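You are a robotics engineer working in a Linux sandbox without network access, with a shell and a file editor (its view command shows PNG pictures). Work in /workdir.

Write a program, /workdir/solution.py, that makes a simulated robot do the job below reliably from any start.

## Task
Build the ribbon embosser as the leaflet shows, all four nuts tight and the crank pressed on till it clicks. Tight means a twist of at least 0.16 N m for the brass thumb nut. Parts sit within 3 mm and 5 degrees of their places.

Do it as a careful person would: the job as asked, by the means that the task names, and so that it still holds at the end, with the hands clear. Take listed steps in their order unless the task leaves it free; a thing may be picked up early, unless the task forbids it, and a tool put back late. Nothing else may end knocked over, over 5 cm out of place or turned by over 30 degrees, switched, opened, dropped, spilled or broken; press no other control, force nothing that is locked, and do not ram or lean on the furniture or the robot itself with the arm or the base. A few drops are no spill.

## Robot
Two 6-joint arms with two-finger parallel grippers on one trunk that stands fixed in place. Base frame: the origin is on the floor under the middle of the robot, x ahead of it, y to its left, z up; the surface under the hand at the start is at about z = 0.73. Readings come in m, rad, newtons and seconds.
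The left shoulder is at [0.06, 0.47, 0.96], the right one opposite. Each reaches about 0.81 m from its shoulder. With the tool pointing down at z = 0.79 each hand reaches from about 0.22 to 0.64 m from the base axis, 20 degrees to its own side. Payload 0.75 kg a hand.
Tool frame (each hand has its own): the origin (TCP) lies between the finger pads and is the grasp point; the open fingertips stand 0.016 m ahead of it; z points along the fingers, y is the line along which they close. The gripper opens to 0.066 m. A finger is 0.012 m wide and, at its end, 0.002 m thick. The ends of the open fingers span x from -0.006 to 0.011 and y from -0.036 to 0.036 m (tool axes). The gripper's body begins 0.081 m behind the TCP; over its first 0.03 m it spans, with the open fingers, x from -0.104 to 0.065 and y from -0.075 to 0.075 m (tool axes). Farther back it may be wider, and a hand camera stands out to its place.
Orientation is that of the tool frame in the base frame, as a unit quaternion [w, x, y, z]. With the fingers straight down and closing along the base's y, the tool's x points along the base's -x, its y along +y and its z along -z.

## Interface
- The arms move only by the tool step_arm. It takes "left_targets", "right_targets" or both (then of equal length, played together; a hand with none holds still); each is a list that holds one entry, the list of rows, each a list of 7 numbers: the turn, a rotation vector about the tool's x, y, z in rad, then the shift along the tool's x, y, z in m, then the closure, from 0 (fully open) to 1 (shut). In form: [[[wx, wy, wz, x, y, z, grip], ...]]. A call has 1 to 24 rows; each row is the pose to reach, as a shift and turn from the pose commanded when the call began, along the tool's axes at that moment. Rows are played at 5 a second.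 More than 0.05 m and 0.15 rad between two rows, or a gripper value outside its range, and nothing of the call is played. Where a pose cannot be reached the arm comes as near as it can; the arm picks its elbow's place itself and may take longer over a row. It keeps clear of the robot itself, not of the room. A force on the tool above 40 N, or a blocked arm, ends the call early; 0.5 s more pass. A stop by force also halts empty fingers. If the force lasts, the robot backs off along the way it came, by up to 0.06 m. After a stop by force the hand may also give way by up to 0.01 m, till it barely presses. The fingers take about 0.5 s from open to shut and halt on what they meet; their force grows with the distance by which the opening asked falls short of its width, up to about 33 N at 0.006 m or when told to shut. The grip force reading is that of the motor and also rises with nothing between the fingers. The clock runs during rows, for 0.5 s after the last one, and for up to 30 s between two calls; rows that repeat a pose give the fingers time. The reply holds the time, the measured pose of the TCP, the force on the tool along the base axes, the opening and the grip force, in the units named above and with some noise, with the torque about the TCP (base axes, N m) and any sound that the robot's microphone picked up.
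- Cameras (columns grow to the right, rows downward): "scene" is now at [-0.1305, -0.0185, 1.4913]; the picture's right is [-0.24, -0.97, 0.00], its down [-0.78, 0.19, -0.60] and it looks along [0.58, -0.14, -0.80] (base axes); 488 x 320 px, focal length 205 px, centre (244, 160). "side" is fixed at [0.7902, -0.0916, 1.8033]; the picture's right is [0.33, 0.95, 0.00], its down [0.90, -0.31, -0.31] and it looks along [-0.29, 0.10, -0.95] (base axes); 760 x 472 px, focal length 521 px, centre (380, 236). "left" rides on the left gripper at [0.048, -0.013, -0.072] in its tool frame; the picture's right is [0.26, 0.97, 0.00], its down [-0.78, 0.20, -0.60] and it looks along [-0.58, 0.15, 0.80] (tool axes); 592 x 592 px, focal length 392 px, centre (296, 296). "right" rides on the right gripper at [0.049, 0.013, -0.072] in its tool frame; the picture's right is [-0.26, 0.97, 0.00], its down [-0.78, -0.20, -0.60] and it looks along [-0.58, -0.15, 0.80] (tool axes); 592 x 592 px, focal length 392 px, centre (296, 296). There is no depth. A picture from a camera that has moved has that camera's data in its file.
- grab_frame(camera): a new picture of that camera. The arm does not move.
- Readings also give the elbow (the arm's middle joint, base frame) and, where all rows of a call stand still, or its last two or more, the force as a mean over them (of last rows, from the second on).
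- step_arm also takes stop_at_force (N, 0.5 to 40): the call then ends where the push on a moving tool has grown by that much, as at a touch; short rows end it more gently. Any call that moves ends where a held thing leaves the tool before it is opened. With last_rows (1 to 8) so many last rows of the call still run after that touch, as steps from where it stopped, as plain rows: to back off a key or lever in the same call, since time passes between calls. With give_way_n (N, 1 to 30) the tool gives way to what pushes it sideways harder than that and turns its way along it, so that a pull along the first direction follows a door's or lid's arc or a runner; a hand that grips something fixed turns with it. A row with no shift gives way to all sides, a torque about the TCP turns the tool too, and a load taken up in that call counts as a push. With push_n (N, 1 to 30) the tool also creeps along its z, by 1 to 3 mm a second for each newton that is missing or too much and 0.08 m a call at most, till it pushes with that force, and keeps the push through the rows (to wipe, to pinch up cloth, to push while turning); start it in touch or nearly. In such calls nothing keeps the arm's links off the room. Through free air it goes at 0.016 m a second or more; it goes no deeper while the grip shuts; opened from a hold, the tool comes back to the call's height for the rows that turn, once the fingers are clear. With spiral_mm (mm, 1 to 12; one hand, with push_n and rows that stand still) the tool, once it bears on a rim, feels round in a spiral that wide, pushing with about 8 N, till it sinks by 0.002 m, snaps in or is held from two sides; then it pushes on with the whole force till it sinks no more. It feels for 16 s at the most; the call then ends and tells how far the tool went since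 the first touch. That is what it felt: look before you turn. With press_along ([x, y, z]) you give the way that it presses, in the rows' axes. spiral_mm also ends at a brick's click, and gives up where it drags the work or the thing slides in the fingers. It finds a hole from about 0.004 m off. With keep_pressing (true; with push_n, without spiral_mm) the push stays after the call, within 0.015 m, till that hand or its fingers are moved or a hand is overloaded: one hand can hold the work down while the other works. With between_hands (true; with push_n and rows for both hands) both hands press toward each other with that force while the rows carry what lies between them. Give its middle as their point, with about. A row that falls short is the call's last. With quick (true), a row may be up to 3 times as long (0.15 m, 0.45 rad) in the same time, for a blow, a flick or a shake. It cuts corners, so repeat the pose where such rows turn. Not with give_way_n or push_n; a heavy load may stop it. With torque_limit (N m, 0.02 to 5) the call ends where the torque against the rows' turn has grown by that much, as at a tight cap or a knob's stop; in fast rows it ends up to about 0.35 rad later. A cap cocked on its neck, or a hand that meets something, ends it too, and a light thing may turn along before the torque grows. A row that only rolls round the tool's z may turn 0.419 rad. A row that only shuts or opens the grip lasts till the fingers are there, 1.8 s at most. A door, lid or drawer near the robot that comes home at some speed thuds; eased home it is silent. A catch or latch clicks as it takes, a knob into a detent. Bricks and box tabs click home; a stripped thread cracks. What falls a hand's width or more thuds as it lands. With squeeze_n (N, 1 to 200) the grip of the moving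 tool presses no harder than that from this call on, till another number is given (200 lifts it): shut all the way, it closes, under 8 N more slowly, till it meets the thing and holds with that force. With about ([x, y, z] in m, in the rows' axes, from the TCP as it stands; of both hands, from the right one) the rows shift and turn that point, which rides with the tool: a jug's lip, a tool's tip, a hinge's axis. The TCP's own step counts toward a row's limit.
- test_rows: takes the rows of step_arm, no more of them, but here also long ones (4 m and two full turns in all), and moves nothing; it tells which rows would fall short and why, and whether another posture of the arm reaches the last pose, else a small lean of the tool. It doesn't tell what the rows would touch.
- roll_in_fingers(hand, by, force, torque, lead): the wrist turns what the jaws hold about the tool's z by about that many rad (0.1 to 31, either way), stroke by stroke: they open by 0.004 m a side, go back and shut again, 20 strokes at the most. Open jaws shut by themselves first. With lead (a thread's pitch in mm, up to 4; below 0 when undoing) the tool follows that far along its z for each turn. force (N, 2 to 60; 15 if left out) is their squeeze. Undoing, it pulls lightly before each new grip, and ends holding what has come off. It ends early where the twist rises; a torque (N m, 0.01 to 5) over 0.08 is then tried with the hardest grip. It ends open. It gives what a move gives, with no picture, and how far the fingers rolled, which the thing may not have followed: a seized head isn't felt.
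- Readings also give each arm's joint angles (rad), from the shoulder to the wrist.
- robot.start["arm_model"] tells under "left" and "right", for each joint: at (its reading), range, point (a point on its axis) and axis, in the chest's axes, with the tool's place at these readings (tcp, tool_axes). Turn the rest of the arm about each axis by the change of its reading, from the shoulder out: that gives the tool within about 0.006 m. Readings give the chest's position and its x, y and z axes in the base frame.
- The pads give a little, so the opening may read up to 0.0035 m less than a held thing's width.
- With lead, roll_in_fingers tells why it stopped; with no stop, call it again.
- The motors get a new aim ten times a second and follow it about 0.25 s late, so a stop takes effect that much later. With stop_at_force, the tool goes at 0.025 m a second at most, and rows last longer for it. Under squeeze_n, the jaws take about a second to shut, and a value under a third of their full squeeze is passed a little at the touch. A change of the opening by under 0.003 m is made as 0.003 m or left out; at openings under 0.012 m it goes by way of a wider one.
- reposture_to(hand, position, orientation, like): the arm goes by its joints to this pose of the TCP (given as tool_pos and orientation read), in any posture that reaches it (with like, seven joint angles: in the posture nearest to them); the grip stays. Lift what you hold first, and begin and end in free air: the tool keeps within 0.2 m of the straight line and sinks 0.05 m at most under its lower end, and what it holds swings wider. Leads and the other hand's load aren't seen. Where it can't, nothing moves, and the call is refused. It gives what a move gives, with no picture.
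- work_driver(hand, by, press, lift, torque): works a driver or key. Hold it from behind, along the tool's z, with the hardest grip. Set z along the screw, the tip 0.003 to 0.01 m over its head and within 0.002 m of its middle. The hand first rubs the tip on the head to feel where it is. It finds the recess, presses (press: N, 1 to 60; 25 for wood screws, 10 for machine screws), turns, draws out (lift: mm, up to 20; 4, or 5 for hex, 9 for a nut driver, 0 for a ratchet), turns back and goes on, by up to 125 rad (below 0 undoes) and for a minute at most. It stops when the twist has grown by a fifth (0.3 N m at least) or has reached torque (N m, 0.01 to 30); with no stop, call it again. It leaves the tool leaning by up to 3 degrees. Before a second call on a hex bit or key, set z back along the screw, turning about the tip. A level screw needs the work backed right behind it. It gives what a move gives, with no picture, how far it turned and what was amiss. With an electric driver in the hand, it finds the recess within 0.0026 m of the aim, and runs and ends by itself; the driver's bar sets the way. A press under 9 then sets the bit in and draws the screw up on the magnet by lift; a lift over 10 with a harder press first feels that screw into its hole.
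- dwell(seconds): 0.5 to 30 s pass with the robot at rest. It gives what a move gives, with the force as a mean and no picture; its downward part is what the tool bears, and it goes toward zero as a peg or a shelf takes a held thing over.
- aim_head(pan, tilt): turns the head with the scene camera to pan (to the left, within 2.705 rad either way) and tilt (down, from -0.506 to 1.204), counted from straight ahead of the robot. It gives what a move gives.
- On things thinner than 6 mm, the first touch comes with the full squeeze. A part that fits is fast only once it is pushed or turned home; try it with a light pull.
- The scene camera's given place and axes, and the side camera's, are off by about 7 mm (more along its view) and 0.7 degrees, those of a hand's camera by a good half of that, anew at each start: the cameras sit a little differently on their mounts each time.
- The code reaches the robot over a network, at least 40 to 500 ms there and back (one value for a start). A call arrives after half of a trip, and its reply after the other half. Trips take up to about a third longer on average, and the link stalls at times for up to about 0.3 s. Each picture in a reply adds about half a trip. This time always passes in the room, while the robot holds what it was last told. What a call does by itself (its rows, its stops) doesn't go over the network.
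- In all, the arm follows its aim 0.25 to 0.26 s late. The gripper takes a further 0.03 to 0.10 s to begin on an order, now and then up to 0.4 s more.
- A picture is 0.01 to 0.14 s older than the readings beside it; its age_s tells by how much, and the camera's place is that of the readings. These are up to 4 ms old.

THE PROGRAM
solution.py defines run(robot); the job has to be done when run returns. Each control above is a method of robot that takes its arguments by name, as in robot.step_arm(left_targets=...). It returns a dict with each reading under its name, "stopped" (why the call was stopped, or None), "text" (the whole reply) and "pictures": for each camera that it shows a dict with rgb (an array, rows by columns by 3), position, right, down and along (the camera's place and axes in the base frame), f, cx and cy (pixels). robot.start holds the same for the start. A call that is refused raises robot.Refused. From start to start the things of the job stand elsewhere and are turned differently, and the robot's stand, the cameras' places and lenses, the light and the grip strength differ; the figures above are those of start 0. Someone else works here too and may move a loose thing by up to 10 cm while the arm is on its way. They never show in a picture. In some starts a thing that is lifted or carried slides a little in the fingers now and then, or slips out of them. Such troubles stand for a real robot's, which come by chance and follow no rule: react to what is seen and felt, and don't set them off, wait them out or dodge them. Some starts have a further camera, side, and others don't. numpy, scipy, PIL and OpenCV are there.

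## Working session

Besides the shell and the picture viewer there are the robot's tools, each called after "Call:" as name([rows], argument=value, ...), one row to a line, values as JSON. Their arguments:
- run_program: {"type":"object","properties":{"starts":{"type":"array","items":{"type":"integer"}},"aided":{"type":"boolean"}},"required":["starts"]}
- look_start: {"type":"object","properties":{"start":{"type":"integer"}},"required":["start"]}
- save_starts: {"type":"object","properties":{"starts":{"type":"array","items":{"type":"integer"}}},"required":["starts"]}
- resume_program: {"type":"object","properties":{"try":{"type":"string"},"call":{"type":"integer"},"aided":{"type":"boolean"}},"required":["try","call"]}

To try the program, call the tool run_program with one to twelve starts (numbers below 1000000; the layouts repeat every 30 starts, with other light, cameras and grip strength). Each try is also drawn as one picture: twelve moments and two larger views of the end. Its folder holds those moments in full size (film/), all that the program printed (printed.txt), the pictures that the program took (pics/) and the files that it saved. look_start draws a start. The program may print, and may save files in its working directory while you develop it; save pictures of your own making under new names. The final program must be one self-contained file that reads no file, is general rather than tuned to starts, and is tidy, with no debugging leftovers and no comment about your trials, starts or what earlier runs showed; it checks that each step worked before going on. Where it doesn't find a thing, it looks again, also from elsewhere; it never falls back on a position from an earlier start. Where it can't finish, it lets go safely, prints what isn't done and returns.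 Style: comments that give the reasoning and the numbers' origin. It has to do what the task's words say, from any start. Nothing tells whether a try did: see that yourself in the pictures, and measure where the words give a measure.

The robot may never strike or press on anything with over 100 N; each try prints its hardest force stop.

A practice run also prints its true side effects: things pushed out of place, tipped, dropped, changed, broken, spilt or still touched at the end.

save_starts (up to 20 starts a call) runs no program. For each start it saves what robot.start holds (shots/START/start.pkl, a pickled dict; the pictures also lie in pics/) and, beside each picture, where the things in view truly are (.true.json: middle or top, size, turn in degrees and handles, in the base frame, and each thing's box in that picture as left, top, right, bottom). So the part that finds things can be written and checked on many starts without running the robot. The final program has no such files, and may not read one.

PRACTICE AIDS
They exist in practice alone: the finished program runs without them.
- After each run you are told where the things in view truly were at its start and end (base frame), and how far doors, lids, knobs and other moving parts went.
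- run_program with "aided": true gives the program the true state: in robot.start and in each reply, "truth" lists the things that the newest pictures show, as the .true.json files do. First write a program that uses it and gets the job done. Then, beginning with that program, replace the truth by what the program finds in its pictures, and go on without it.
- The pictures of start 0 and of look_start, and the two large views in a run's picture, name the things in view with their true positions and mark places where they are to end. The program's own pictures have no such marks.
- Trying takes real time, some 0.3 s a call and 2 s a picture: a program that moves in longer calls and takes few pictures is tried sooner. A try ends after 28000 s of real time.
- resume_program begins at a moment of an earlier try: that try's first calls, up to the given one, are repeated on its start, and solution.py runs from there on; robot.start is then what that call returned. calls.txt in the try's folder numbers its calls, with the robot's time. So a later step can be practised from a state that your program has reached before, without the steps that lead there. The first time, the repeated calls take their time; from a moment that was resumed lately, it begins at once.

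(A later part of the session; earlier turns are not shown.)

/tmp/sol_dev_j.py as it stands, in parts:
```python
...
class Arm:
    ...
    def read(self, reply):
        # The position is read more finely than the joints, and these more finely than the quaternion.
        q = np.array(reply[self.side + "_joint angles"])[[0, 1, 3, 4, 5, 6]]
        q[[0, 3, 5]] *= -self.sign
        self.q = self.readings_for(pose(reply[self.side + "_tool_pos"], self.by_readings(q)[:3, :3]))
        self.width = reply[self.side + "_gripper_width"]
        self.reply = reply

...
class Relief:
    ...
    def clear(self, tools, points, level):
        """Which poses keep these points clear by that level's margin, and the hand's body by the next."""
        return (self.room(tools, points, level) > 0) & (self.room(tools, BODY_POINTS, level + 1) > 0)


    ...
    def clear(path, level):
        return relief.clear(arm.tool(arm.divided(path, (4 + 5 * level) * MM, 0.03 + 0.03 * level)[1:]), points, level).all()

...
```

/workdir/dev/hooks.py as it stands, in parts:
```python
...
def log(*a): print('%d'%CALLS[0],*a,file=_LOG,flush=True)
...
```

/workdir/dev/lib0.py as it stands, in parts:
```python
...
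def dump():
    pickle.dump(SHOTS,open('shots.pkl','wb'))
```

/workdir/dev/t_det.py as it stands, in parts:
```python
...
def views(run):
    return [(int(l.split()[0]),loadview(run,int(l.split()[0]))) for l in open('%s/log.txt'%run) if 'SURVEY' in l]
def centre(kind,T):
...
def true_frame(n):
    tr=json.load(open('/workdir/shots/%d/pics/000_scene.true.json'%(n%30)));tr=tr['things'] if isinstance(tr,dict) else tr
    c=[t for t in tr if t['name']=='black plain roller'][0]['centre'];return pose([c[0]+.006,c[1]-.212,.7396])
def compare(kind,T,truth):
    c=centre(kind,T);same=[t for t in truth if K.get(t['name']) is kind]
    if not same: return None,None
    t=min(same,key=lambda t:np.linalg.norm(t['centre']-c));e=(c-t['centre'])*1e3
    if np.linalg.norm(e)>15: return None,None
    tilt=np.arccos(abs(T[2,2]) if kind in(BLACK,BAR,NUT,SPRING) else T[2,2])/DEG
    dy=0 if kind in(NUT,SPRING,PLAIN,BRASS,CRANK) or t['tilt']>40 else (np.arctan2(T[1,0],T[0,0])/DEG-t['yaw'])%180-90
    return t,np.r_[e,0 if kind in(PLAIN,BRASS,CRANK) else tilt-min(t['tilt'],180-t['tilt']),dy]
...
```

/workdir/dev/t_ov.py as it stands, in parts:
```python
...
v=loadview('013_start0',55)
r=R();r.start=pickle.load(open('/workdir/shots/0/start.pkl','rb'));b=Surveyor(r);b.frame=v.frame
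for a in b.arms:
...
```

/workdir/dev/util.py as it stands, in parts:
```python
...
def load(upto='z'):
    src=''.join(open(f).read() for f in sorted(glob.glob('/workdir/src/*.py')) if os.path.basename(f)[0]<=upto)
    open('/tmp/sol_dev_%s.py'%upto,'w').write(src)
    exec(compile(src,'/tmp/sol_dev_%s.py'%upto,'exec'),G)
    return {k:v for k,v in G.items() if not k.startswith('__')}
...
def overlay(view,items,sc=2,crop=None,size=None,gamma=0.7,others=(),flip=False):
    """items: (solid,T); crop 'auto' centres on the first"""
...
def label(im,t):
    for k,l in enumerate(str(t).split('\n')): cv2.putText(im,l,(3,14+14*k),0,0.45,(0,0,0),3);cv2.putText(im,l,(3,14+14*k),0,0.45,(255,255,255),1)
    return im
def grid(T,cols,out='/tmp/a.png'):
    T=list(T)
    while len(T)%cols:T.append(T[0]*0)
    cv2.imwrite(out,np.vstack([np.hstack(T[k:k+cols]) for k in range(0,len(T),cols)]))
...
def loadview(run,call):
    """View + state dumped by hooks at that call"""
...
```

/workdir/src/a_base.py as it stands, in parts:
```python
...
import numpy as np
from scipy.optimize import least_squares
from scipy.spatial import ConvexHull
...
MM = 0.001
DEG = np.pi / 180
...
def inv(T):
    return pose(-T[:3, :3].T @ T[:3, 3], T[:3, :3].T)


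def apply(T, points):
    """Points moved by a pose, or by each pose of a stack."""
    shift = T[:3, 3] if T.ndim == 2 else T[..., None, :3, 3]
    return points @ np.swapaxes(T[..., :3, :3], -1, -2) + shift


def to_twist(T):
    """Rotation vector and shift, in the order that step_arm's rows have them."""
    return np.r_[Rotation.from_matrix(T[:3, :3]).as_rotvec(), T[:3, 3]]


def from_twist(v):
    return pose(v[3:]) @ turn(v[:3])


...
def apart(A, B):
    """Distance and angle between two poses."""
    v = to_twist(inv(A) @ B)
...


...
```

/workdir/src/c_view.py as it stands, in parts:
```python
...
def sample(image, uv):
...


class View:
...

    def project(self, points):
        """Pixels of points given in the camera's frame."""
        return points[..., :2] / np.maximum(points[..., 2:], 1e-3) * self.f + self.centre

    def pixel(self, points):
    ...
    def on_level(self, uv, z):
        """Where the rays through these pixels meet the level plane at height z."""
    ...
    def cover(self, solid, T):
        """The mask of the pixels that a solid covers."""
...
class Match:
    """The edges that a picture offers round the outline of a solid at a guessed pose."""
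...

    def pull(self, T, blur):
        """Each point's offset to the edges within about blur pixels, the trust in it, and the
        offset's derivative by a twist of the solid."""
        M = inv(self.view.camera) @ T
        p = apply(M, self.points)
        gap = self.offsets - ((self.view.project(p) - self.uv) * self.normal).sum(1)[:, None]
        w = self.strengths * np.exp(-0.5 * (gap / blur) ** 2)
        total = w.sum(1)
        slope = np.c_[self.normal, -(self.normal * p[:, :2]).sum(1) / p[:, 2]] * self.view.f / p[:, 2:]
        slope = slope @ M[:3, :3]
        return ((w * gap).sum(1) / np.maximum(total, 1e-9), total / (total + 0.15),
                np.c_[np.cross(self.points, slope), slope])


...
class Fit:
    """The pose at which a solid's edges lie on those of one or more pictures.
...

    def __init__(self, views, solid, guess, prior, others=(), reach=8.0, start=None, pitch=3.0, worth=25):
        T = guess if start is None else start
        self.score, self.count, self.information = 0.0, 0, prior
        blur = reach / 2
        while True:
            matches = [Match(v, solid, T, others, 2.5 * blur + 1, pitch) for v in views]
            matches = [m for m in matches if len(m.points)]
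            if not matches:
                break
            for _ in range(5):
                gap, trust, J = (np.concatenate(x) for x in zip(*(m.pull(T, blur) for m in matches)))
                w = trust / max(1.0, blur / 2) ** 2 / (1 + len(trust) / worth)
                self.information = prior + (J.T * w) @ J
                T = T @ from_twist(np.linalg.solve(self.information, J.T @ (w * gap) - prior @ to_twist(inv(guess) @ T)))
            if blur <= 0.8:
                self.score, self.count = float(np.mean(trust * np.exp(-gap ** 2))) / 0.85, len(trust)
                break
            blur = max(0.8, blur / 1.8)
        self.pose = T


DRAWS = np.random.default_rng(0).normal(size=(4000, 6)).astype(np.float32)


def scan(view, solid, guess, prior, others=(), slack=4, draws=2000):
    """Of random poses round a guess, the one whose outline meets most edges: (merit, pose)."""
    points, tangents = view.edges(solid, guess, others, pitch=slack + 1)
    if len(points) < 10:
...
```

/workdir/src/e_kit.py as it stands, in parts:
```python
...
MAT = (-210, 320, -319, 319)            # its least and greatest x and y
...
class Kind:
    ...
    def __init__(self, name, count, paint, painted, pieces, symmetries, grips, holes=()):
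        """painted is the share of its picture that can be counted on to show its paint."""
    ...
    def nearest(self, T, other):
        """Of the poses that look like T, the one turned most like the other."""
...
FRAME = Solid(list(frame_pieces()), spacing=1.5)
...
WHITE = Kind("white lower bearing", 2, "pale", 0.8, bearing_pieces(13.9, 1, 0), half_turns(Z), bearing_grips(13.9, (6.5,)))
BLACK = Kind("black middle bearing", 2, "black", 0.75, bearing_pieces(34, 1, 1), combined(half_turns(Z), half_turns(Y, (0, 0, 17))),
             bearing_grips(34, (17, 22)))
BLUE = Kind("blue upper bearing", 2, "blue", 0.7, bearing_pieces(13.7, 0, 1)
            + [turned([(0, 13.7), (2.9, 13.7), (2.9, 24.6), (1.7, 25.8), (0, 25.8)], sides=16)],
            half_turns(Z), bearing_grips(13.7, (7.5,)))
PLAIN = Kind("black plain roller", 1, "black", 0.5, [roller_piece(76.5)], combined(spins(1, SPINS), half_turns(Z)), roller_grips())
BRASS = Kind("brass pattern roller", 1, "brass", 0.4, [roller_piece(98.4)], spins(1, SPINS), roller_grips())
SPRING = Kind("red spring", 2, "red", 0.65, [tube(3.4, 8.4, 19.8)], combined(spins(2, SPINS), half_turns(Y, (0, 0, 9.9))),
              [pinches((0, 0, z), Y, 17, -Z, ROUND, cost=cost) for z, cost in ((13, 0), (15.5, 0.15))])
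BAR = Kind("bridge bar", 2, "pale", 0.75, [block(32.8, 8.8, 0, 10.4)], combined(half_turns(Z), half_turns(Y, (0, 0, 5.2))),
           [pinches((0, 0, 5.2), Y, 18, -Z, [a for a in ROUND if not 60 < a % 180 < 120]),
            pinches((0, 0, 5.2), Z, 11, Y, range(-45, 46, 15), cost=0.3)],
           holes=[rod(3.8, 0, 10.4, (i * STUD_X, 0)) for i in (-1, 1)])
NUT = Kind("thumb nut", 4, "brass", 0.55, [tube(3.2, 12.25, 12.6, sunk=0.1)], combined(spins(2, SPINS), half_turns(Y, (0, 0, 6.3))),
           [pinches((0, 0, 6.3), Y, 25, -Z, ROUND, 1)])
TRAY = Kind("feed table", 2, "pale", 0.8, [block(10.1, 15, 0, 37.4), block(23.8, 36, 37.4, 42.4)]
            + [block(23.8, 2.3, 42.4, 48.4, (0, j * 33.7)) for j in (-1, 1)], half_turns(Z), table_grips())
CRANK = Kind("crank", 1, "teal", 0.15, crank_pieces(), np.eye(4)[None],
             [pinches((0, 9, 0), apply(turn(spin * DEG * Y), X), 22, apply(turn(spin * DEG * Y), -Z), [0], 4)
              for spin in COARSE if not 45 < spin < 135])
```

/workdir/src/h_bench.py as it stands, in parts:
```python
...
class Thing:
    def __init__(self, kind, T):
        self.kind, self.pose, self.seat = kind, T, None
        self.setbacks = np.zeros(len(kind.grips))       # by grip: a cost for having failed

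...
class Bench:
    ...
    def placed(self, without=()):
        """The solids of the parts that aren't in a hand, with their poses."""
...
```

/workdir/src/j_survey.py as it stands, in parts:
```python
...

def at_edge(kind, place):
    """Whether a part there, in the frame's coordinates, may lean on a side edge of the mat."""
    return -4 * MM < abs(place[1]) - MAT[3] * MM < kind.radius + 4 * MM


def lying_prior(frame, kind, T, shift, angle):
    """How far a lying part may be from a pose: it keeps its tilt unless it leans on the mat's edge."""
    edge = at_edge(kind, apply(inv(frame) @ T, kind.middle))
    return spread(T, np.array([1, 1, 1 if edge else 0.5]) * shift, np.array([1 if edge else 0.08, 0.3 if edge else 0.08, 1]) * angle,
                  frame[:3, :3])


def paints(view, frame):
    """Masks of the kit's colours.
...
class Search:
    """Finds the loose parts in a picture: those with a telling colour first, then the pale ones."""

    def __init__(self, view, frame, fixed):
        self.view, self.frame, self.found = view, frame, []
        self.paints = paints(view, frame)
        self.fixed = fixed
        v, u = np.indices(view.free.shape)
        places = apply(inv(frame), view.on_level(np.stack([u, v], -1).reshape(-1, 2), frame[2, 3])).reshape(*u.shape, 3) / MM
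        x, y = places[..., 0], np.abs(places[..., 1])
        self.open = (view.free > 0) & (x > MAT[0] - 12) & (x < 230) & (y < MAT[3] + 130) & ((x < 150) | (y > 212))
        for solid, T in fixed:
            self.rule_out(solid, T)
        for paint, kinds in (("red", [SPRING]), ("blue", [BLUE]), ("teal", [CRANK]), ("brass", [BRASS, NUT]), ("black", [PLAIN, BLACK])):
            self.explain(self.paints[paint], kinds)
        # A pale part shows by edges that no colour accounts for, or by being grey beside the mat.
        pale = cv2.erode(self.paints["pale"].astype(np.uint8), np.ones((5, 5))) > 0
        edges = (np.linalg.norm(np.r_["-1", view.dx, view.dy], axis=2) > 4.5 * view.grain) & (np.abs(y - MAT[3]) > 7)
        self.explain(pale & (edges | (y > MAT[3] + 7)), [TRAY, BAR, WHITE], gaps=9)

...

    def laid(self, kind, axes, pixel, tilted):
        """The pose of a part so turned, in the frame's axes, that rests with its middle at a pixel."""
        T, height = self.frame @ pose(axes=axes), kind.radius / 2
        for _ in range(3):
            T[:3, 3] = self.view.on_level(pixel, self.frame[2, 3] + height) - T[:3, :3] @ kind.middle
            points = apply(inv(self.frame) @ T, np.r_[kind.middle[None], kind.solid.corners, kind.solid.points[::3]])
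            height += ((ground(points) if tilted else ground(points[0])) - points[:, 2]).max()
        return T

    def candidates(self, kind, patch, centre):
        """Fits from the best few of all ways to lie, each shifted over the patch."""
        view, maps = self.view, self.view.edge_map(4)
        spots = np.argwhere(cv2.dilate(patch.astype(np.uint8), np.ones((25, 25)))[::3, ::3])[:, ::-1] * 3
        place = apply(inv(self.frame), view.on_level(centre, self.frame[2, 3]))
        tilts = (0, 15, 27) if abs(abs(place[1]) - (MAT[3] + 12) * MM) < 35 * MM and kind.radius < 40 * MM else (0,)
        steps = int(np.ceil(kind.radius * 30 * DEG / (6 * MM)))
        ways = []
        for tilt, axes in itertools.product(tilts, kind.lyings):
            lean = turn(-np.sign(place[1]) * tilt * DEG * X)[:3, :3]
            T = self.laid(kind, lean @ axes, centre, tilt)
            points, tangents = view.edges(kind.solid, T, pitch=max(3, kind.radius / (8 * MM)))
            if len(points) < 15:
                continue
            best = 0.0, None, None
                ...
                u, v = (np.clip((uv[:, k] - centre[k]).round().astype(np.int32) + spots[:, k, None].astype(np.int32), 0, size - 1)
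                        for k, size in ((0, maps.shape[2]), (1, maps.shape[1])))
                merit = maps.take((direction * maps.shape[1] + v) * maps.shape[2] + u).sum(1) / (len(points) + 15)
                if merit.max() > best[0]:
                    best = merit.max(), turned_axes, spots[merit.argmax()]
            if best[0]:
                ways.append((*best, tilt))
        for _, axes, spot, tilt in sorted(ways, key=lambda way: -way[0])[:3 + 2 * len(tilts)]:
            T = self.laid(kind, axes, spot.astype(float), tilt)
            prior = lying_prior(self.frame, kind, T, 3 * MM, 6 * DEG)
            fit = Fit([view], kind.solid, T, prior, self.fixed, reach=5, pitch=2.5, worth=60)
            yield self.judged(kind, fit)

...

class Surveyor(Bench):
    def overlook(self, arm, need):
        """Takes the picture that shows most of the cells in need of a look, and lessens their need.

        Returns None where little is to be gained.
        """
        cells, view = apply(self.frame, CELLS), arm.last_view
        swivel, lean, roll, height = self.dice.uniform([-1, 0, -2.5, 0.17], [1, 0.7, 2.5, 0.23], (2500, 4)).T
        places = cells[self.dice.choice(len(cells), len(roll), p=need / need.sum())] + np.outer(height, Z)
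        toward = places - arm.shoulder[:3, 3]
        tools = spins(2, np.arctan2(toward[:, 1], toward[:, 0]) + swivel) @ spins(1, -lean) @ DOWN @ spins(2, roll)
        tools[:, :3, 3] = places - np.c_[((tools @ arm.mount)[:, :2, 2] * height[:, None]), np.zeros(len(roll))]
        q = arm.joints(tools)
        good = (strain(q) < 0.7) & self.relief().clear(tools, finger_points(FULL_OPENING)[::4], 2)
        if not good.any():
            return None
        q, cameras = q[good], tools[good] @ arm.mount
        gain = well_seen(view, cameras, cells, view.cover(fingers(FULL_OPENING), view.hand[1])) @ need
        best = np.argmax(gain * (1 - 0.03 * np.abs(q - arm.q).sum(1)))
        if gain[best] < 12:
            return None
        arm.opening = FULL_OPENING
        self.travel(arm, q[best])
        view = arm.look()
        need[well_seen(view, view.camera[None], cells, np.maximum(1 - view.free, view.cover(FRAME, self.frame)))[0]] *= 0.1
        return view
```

View /tmp/det103.png

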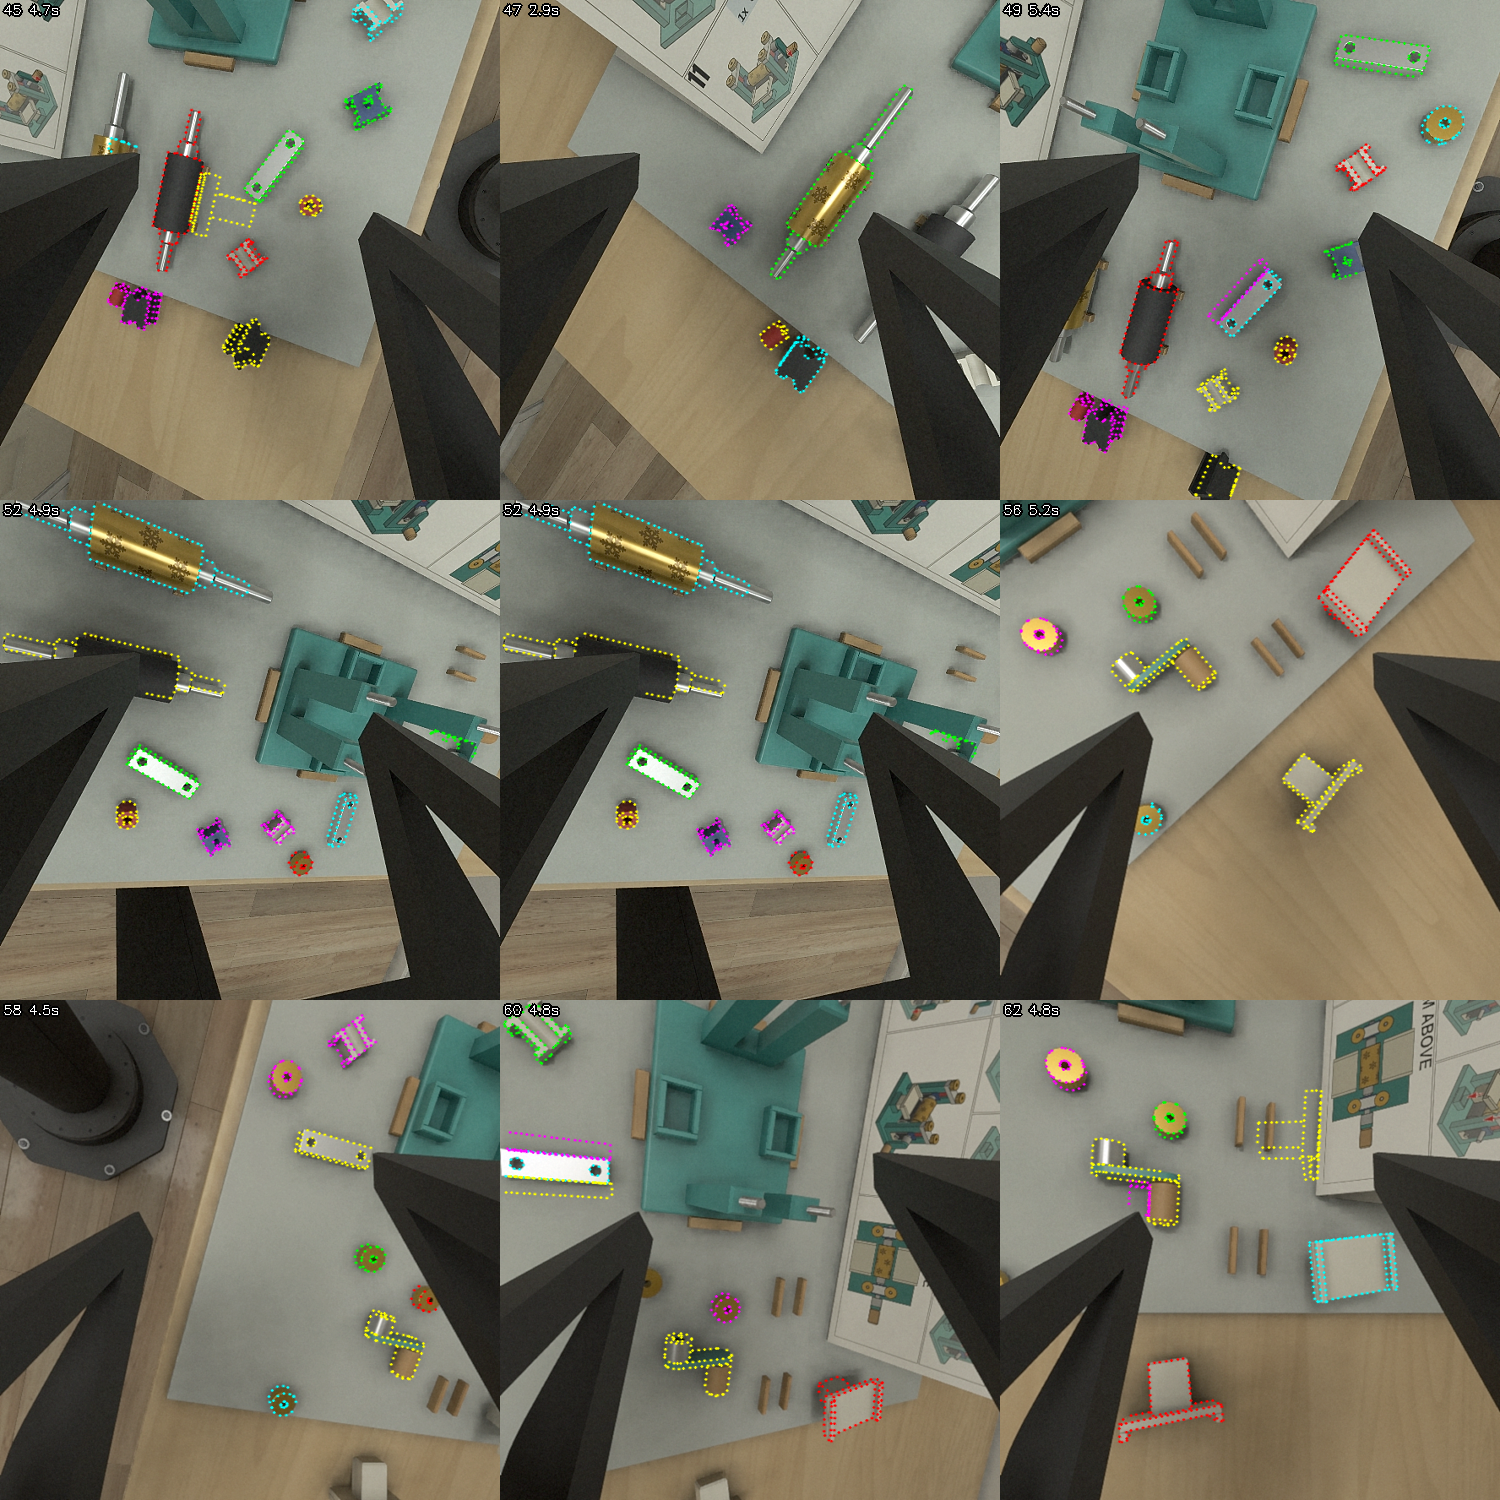

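```bash
cd /workdir; export OMP_NUM_THREADS=1; python3 - <<'EOF'
s=open('/workdir/src/c_view.py').read()
s=s.replace('''    def project(self, points):
''','''    def cut_out(self, points):
        """The part of the picture round some points, to be kept without the rest."""
        uv = self.pixel(points)
        (u0, v0), (u1, v1) = (np.maximum(corner, 0).astype(int) for corner in (uv.min(0) - 25, uv.max(0) + 25))
        part = copy.copy(self)
        part.rgb, part.dx, part.dy, part.free = (a[v0:v1, u0:u1].copy() for a in (self.rgb, self.dx, self.dy, self.free))
        part.centre, part.edge_maps = self.centre - [u0, v0], {}
        return part

    def project(self, points):
''')
s=s.replace('''    def pull(self, T, blur):
        """Each point's offset to the edges within about blur pixels, the trust in it, and the
        offset's derivative by a twist of the solid."""
        M = inv(self.view.camera) @ T
        p = apply(M, self.points)
''','''    def pull(self, T, aside, blur):
        """Each point's offset to the edges within about blur pixels, the trust in it, and the
        offset's derivatives by a twist of the solid and by the camera's being aside."""
        M = inv(self.view.camera) @ T
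        p = apply(M, self.points) + [*aside, 0]
''')
s=s.replace('''        slope = slope @ M[:3, :3]
        return ((w * gap).sum(1) / np.maximum(total, 1e-9), total / (total + 0.15),
                np.c_[np.cross(self.points, slope), slope])
''','''        own = slope @ M[:3, :3]
        return ((w * gap).sum(1) / np.maximum(total, 1e-9), total / (total + 0.15),
                np.c_[np.cross(self.points, own), own], slope[:, :2])
''')
i=s.index("    def __init__(self, views, solid, guess, prior");j=s.index("DRAWS =")
s=s[:i]+'''    def __init__(self, views, solid, guess, prior, others=(), reach=8.0, start=None, pitch=3.0, worth=25):
        T = guess if start is None else start
        self.score, self.count, self.information = 0.0, 0, prior
        blur, asides = reach / 2, np.zeros((len(views), 2))
        firmness = 1 / (1.2 * MM if len(views) > 1 else 1e-6) ** 2      # by so much two pictures disagree
        while True:
            matches = {k: Match(v, solid, T, others, 2.5 * blur + 1 + 3 * (len(views) > 1), pitch) for k, v in enumerate(views)}
            seeing = [k for k, match in matches.items() if len(match.points)]
            if not seeing:
                break
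            for _ in range(5):
                gap, trust, J, beside = zip(*(matches[k].pull(T, asides[k], blur) for k in seeing))
                gap, trust, J = np.concatenate(gap), np.concatenate(trust), np.c_[np.concatenate(J), block_diag(*beside)]
                w = trust / max(1.0, blur / 2) ** 2 / (1 + len(trust) / (worth * len(seeing)))
                information = block_diag(prior, firmness * np.eye(2 * len(seeing))) + (J.T * w) @ J
                back = np.r_[prior @ to_twist(inv(guess) @ T), firmness * asides[seeing].ravel()]
                step = np.linalg.solve(information, J.T @ (w * gap) - back)
                T, self.information = T @ from_twist(step[:6]), information[:6, :6]
                asides[seeing] += step[6:].reshape(-1, 2)
            if blur <= 0.8:
                self.score, self.count = float(np.mean(trust * np.exp(-gap ** 2))) / 0.85, len(trust)
                break
            blur = max(0.8, blur / 1.8)
        self.pose = T


'''+s[j:]
open('/workdir/src/c_view.py','w').write(s)
s=open('/workdir/src/a_base.py').read()
s=s.replace("from scipy.optimize","from scipy.linalg import block_diag\nfrom scipy.optimize")
open('/workdir/src/a_base.py','w').write(s)

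s=open('/workdir/src/h_bench.py').read()
s=s.replace('''        self.setbacks = np.zeros''','''        self.votes, self.views, self.guesses = 0.0, [], []      # what speaks for its being there
        self.setbacks = np.zeros''')
open('/workdir/src/h_bench.py','w').write(s)

s=open('/workdir/src/j_survey.py').read()
i=s.index("    def __init__(self, view, frame, fixed):");j=s.index("    def laid(")
s=s[:i]+'''    def __init__(self, view, frame, fixed, known):
        self.view, self.frame, self.fixed, self.found = view, frame, fixed, []
        self.paints, self.open = paints(view, frame), view.free > 0
        for solid, T in fixed:
            self.rule_out(solid, T)
        self.in_sight = self.open.astype(np.float32)
        for thing in known:         # what is plainly still there needn't be searched for
            if self.sight(thing.kind, thing.pose) > 0.9 and not at_edge(frame, thing.kind, thing.pose):
                fit = self.fitted(thing.kind, thing.pose)
                if fit.score > 0.62 and fit.merit > 1.5:
                    self.accept([fit])
        v, u = np.indices(view.free.shape, np.float32)
        places = apply(inv(frame), view.on_level(np.stack([u, v], -1), frame[2, 3]))[..., :2] / MM
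        x, y = places[..., 0], np.abs(places[..., 1])
        self.area = (x > MAT[0] - 12) & (x < 230) & (y < MAT[3] + 130) & ((x < 143) | (y > 218))
        for paint, kinds in (("red", [SPRING]), ("blue", [BLUE]), ("teal", [CRANK]), ("brass", [BRASS, NUT]), ("black", [PLAIN, BLACK])):
            self.explain(self.paints[paint], kinds)
        # A pale part shows by edges that no colour accounts for, or by being grey beside the mat.
        pale = cv2.erode(self.paints["pale"].astype(np.uint8), np.ones((7, 7))) > 0
        edges = (np.linalg.norm(np.r_["-1", view.dx, view.dy], axis=2) > 4.5 * view.grain) & (np.abs(y - MAT[3]) > 7)
        self.explain(pale & (edges | (y > MAT[3] + 7)), [TRAY, BAR, WHITE], gaps=11)
        view.edge_maps.clear()

    def rule_out(self, solid, T):
        self.open &= cv2.dilate(self.view.cover(solid, T), np.ones((7, 7))) == 0

    def accept(self, fits):
        """Takes the first of the fits for true, and those of its kind that come near it for its rivals."""
        best = fits[0]
        best.rivals = [fit.pose for fit in fits[:4] if fit.kind is best.kind and fit.score > 0.75 * best.score]
        self.found.append(best)
        self.rule_out(best.kind.solid, best.pose)

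    def sight(self, kind, T):
        """The share of a part there that is in the picture and not behind the fingers or the frame."""
        return sample(self.in_sight, self.view.pixel(apply(T, kind.points))).mean()

    def explain(self, signs, kinds, gaps=5):
        """Fits parts of these kinds to the patches of a mask, the largest first, till none is left."""
        signs = signs & self.area
        for _ in range(14):
            patches = cv2.morphologyEx((signs & self.open).astype(np.uint8), cv2.MORPH_CLOSE, np.ones((gaps, gaps)))
            count, labels, stats, centres = cv2.connectedComponentsWithStats(patches)
            if count < 2:
                return
            k = 1 + stats[1:, 4].argmax()
            patch, centre = labels == k, centres[k]
            scale = self.view.f * MM / apply(inv(self.view.camera), self.view.on_level(centre, self.frame[2, 3]))[2]
            area = stats[k, 4] / scale ** 2         # in square mm
            if area < 60:
                return
            fits = sorted((fit for kind in kinds if area > 0.2 * kind.least_area
                           for fit in self.candidates(kind, patch, centre, scale)), key=lambda fit: -fit.merit)
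            before = (patch & self.open).sum()
            if fits and fits[0].merit > 0.3:
                self.accept(fits)
            if (patch & self.open).sum() > 0.95 * before:
                signs &= ~patch

'''+s[j:]
s=s.replace("def candidates(self, kind, patch, centre):","def candidates(self, kind, patch, centre, scale):")
s=s.replace("steps = int(np.ceil(kind.radius * 30 * DEG / (6 * MM)))","steps = int(np.ceil(kind.radius / MM * scale * 30 * DEG / 7))       # seven pixels apart at the rim")
i=s.index("            T = self.laid(kind, axes, spot");j=s.index("class Surveyor")
s=s[:i]+'''            yield self.fitted(kind, self.laid(kind, axes, spot.astype(float), tilt))

    def fitted(self, kind, T):
        """A fit with its merit, which is positive if enough edges agree that are its own, and the colour too."""
        view = self.view
        fit = Fit([view], kind.solid, T, lying_prior(self.frame, kind, T, 3 * MM, 6 * DEG), self.fixed, reach=5, pitch=2.5, worth=60)
        covered = (view.cover(kind.solid, fit.pose) > 0) & (self.in_sight > 0)
        rim = cv2.erode(covered.astype(np.uint8), np.ones((3, 3))) != covered
        colour = (covered & ~rim & self.paints[kind.paint] & self.open).sum() / max(1, (covered & ~rim).sum())
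        own = (rim & self.open).sum() / max(1, rim.sum())
        fit.kind, fit.sight = kind, self.sight(kind, fit.pose)
        fit.merit = (fit.score * min(1, colour / kind.painted) * min(1, own / 0.92) - 0.4) * np.sqrt(fit.count) * (fit.sight > 0.4)
        return fit


'''+s[j:]
s=s.replace('''def at_edge(kind, place):
    """Whether a part there, in the frame's coordinates, may lean on a side edge of the mat."""
    return -4 * MM < abs(place[1]) - MAT[3] * MM < kind.radius + 4 * MM
''','''def at_edge(frame, kind, T):
    """Whether a part there may lean on a side edge of the mat."""
    return -4 * MM < abs(apply(inv(frame) @ T, kind.middle)[1]) - MAT[3] * MM < kind.radius + 4 * MM
''').replace("edge = at_edge(kind, apply(inv(frame) @ T, kind.middle))","edge = at_edge(frame, kind, T)")
s+='''
    def loose(self, kind=None):
        return [t for t in self.things if t.seat is None and kind in (None, t.kind)
                and not any(arm.held and arm.held[0] is t for arm in self.arms)]

    def take_in(self, view):
        """Lets a picture vote on which parts lie where."""
        fixed = [(FRAME, self.frame)] + self.placed(self.loose())
        search, confirmed = Search(view, self.frame, fixed, self.loose()), []
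        for fit in search.found:
            middle = apply(fit.pose, fit.kind.middle)
            same = [t for t in self.loose(fit.kind) if np.linalg.norm(t.middle - middle) < max(14 * MM, 0.5 * fit.kind.radius)]
            confirmed += same
            if fit.sight > 0.85:
                thing = same[0] if same else Thing(fit.kind, fit.pose)
                if not same:
                    self.things.append(thing)
                    confirmed.append(thing)
                if fit.merit > max((merit for merit, _ in thing.guesses), default=0):
                    thing.pose = fit.pose
                thing.votes += fit.merit
                thing.guesses += [(fit.merit * 0.8 ** k, T) for k, T in enumerate(fit.rivals)]
        for thing in self.loose():
            sight = search.sight(thing.kind, thing.pose) * (np.linalg.norm(thing.middle - view.camera[:3, 3]) < 0.4)
            if sight > 0.7:
                thing.views.append(view.cut_out(apply(thing.pose, thing.kind.points)))
            if sight > 0.95 and thing not in confirmed:
                thing.votes -= 1.5

    def neighbours(self, thing):
        """What may hide a part of this thing."""
        return [(solid, T) for solid, T in self.placed([thing]) + [(FRAME, self.frame)]
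                if np.linalg.norm(apply(T, solid.corners).mean(0) - thing.middle) < 0.14]

    def take_stock(self):
        """Keeps as many of each kind as the kit has, and gives each the pose that suits all its pictures best."""
        for kind in KINDS:
            wanted = kind.count - sum(t.kind is kind for t in self.things) + len(self.loose(kind))
            ranked = sorted(self.loose(kind), key=lambda t: -t.votes)
            self.things = [t for t in self.things if t not in ranked or (t in ranked[:wanted] and t.votes > 1)]
        for thing in self.loose():
            if thing.guesses and thing.views:
                kind, guesses = thing.kind, []
                for _, T in sorted(thing.guesses, key=lambda guess: -guess[0]):
                    if all(apart(kind.nearest(T, U), U)[1] > 9 * DEG for U in guesses):
                        guesses.append(T)
                fits = [Fit(thing.views[-5:], kind.solid, T, lying_prior(self.frame, kind, T, 4 * MM, 10 * DEG),
                            self.neighbours(thing), reach=7, worth=60) for T in guesses[:6]]
                best = max(fits, key=lambda fit: fit.score)
                thing.pose, thing.score = best.pose, best.score
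'''
open('/workdir/src/j_survey.py','w').write(s)
s=open('/workdir/src/e_kit.py').read()
s+="KINDS = (WHITE, BLACK, BLUE, PLAIN, BRASS, SPRING, BAR, NUT, TRAY, CRANK)\n"
open('/workdir/src/e_kit.py','w').write(s)
EOF
cat > dev/t_sur.py <<'EOF'
from t_det import *
class R: pass
r=R();r.start=pickle.load(open('/workdir/shots/0/start.pkl','rb'))
for n in sys.argv[1:]:
    run=glob.glob('/workdir/runs/0[12]3_start'+n)[0];calls=[int(l.split()[0]) for l in open('%s/log.txt'%run) if 'SURVEY' in l]
    b=Surveyor(r);t0=time.time();truth=[]
    tr=json.load(open('/workdir/shots/%d/pics/000_scene.true.json'%(int(n)%30)));truth=tr['things'] if isinstance(tr,dict) else tr
    for c in calls:
        v=loadview(run,c);b.frame=v.frame;b.take_in(v)
        truth+=[t for t in v.d['truth'] or [] if not any(o['name']==t['name'] and np.linalg.norm(np.subtract(o['centre'],t['centre']))<.005 for o in truth)]
    before=list(b.things);b.take_stock();F=true_frame(int(n))@inv(b.frame)
    print(n,len(b.things),'%.0fs'%(time.time()-t0),'dropped',[(t.kind.name[:5],round(t.votes,1)) for t in before if t not in b.things and t.votes>0.5],'weakest',[(t.kind.name[:5],round(t.votes,1),round(t.score,2)) for t in sorted(b.things,key=lambda t:t.votes)[:3]])
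    tiles=[]
    for t in b.things:
        tt,e=compare(t.kind,F@t.pose,truth)
        if (tt is None and t.kind not in(NUT,CRANK)) or (tt is not None and (np.abs(e).max()>3 or tt['tilt']>5 and t.kind not in(PLAIN,BRASS))) or t.score<.5:
            print('    ',t.kind.name,'votes %.1f score %.2f views %d'%(t.votes,t.score,len(t.views)),tt and tt['tilt'],e)
            for v in t.views[-3:]: tiles.append(label(overlay(v,[(t.kind.solid,t.pose)],crop='auto',size=200,gamma=.6),n))
    pickle.dump(tiles,open('/tmp/tiles%s.pkl'%n,'wb'))
    for t in b.things: t.views=[]
    pickle.dump((b.frame,[(KINDS.index(t.kind),t.pose) for t in b.things]),open('/workdir/dev/found%s.pkl'%n,'wb'))
EOF
cd dev; (python3 t_sur.py 103 249 35 66 0 27 > /tmp/o1 2>&1 &  python3 t_sur.py 137 170 206 238 22 > /tmp/o2 2>&1; wait); cat /tmp/o1 /tmp/o2 | sed 's/np.float64//g'
```

```text
103 19 47s dropped [('bridg', (0.5)), ('bridg', (1.4))] weakest [('blue ', (2.7), 0.63), ('black', (4.6), 0.52), ('black', (4.6), 0.51)]
     red spring votes 6.9 score 0.67 views 2 90 [-2.07 -0.11 -0.38 -0.25  0.  ]
     black middle bearing votes 4.6 score 0.52 views 2 25 [-0.44 -0.34 -0.3   1.4   6.14]
     black middle bearing votes 4.6 score 0.51 views 2 90 [-2.32 -0.7   0.55 -0.06  0.  ]
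     feed table votes 7.0 score 0.63 views 2 69 [-1.08  0.68  1.06  0.06  0.  ]
249 18 58s dropped [('bridg', (10.8)), ('bridg', (3.0)), ('bridg', (3.2)), ('bridg', (0.7))] weakest [('white', (1.1), 0.74), ('feed ', (4.7), 0.59), ('thumb', (7.5), 0.67)]
     black middle bearing votes 10.4 score 0.61 views 3 90 [-0.32 -1.04  1.15 -2.13  0.  ]
     white lower bearing votes 1.1 score 0.74 views 3 27 [-0.2   0.06 -0.33 -1.65  0.12]
     feed table votes 4.7 score 0.59 views 2 69 [-0.42  0.57  0.58  0.36  0.  ]
35 19 59s dropped [('bridg', (4.0))] weakest [('crank', (5.4), 0.76), ('black', (7.2), 0.65), ('white', (9.8), 0.7)]
     black middle bearing votes 7.2 score 0.65 views 2 90 [-1.15 -1.42  0.69 -0.04  0.  ]
     thumb nut votes 11.8 score 0.66 views 5 23 [-0.25  0.05 -2.99  2.87  0.  ]
66 17 60s dropped [('bridg', (2.1)), ('bridg', (1.4)), ('bridg', (5.4)), ('feed ', (1.4))] weakest [('feed ', (1.9), 0.68), ('brass', (3.4), 0.49), ('white', (4.6), 0.62)]
     red spring votes 5.5 score 0.62 views 3 90 [ 0.37  0.25 -1.08 -0.26  0.  ]
     brass pattern roller votes 3.4 score 0.49 views 3 90 [ 0.63  0.36 -1.83  0.    0.  ]
     bridge bar votes 7.7 score 0.39 views 3 None None
0 18 37s dropped [('bridg', (0.9)), ('white', (1.3)), ('crank', (0.7)), ('bridg', (3.1)), ('white', (2.1)), ('bridg', (0.6)), ('bridg', (0.7)), ('bridg', (1.7))] weakest [('thumb', (1.2), 0.68), ('red s', (2.1), 0.63), ('feed ', (2.9), 0.71)]
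     blue upper bearing votes 3.9 score 0.66 views 2 26 [ 0.26  0.25 -0.3  -0.6  -0.22]
     black middle bearing votes 4.8 score 0.67 views 1 90 [-1.29  0.57  6.94 -0.02  0.  ]
     bridge bar votes 6.0 score 0.60 views 3 15 [-2.88  1.89  1.5   0.01  0.57]
     feed table votes 2.9 score 0.71 views 1 69 [-1.77 -0.77 -0.39  0.21  0.  ]
27 17 30s dropped [('bridg', (2.4)), ('bridg', (0.9)), ('bridg', (0.7))] weakest [('blue ', (2.8), 0.64), ('thumb', (2.9), 0.7), ('bridg', (3.1), 0.44)]
     bridge bar votes 3.1 score 0.44 views 2 None None
     feed table votes 4.1 score 0.68 views 1 69 [-2.02 -0.44  0.41 -0.1   0.  ]
137 19 58s dropped [('bridg', (2.1))] weakest [('black', (3.4), 0.71), ('thumb', (6.0), 0.62), ('red s', (6.1), 0.78)]
     black middle bearing votes 8.1 score 0.61 views 3 90 [-0.72  0.02 -0.62 -0.48  0.  ]
     thumb nut votes 11.7 score 0.63 views 3 26 [-1.87 -0.71  2.54 -1.49  0.  ]
     feed table votes 15.2 score 0.74 views 2 60 [-1.73 -2.33  1.9  -0.96  0.  ]
170 19 61s dropped [('bridg', (6.6)), ('bridg', (3.1)), ('bridg', (5.9)), ('bridg', (1.0))] weakest [('black', (3.6), 0.56), ('thumb', (4.4), 0.69), ('red s', (5.2), 0.69)]
     red spring votes 8.7 score 0.77 views 3 90 [-0.2   0.43 -0.63 -0.02  0.  ]
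     black middle bearing votes 3.6 score 0.56 views 1 90 [-0.66 -1.67 -1.15 -7.17  0.  ]
206 17 54s dropped [('bridg', (1.2))] weakest [('black', (5.7), 0.59), ('blue ', (7.5), 0.6), ('thumb', (8.3), 0.75)]
     bridge bar votes 15.0 score 0.79 views 3 17 [-1.21  0.57 -0.28 -3.98 -2.06]
238 18 69s dropped [('bridg', (2.7)), ('bridg', (4.2))] weakest [('blue ', (3.6), 0.59), ('feed ', (5.9), 0.72), ('thumb', (6.0), 0.56)]
     black middle bearing votes 6.1 score 0.60 views 2 90 [ 0.05 -0.22 -0.44 -0.18  0.  ]
     bridge bar votes 9.4 score 0.51 views 2 None None
     thumb nut votes 6.0 score 0.56 views 2 90 [-0.07 -0.02 -0.48 -6.32  0.  ]
     feed table votes 5.9 score 0.72 views 1 60 [-0.74  2.04  2.09  0.07  0.  ]
22 18 32s dropped [('bridg', (3.1)), ('bridg', (1.1))] weakest [('blue ', (1.0), 0.82), ('thumb', (2.9), 0.85), ('red s', (3.4), 0.76)]
     white lower bearing votes 8.1 score 0.85 views 1 0 [-3.05  1.13  0.11  0.13  0.24]
     white lower bearing votes 4.0 score 0.79 views 1 26 [-2.09  0.18 -0.76 -0.22  3.27]
     thumb nut votes 2.9 score 0.85 views 1 0 [ 0.16  2.92  0.23 14.96  0.  ]
     bridge bar votes 3.4 score 0.69 views 1 None None
```

```bash
cd /workdir/dev; export OMP_NUM_THREADS=1; cat > t_miss.py <<'EOF'
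from t_det import *
tiles=[]
for n in sys.argv[1:]:
    run=glob.glob('/workdir/runs/0[12]3_start'+n)[0];V=views(run)
    tr=json.load(open('/workdir/shots/%d/pics/000_scene.true.json'%(int(n)%30)));truth=tr['things'] if isinstance(tr,dict) else tr
    for c,v in V: truth+=[t for t in v.d['truth'] or [] if not any(o['name']==t['name'] and np.linalg.norm(np.subtract(o['centre'],t['centre']))<.005 for o in truth)]
    frame,found=pickle.load(open('found%s.pkl'%n,'rb'));F=true_frame(int(n))@inv(frame)
    got=[compare(KINDS[k],F@T,truth)[0] for k,T in found]
    print(n,[(K_.name,K_.count-sum(KINDS[k] is K_ for k,_ in found)) for K_ in KINDS if K_.count!=sum(KINDS[k] is K_ for k,_ in found)])
    spots=[(t['name'][-8:],apply(inv(F),np.array(t['centre'])),[]) for t in truth if t not in got]+[('ghost',T[:3,3],[(KINDS[k].solid,T)]) for (k,T),g in zip(found,got) if g is None and KINDS[k] is BAR]
    for name,p,items in spots:
        print('   ',name,apply(inv(frame),p)*1e3)
        D=[]
        for c,v in V:
            m=cv2.distanceTransform(np.pad(v.free[1:-1,1:-1],1).astype(np.uint8),cv2.DIST_L2,3);D.append(sample(m,v.pixel(p[None]))[0])
        for k in np.argsort(D)[::-1][:2]:
            c,v=V[k];u=np.clip(v.pixel(p),0,591).astype(int);h=70
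            tiles.append(label(overlay(v,items,crop=(u[0]-h,u[1]-h,u[0]+h,u[1]+h),size=200,gamma=.8),'%s %d %s'%(n,c,name)))
grid(tiles,6)
EOF
python3 t_miss.py 249 66 206 238 0 27 22
```

```text
249 [('feed table', 1)]
    ed table [108.  -70.   24.4]
66 [('black middle bearing', 1), ('thumb nut', 1)]
     bearing [-142.   -18.    16.4]
    idge bar [-125.  -299.     4.4]
    humb nut [-172.  -334.     2.4]
    ghost [ 217.58 -208.17   10.92]
206 [('black middle bearing', 1), ('brass pattern roller', 1)]
     bearing [-166.   339.    11.4]
    n roller [ 79.  201.   16.4]
238 [('brass pattern roller', 1)]
    idge bar [-182.  -190.     4.4]
    n roller [ 79.  201.   16.4]
    ghost [230.83 222.41   7.32]
0 [('crank', 1)]
27 [('black middle bearing', 1), ('thumb nut', 1)]
     bearing [-207.   237.    16.4]
    idge bar [-96.   79.    4.4]
    humb nut [-205.  -228.     5.4]
    ghost [ -65.84 -309.1     5.3 ]
22 [('crank', 1)]
    idge bar [-188.    34.     4.4]
    ghost [  14.52 -308.59    9.15]
```

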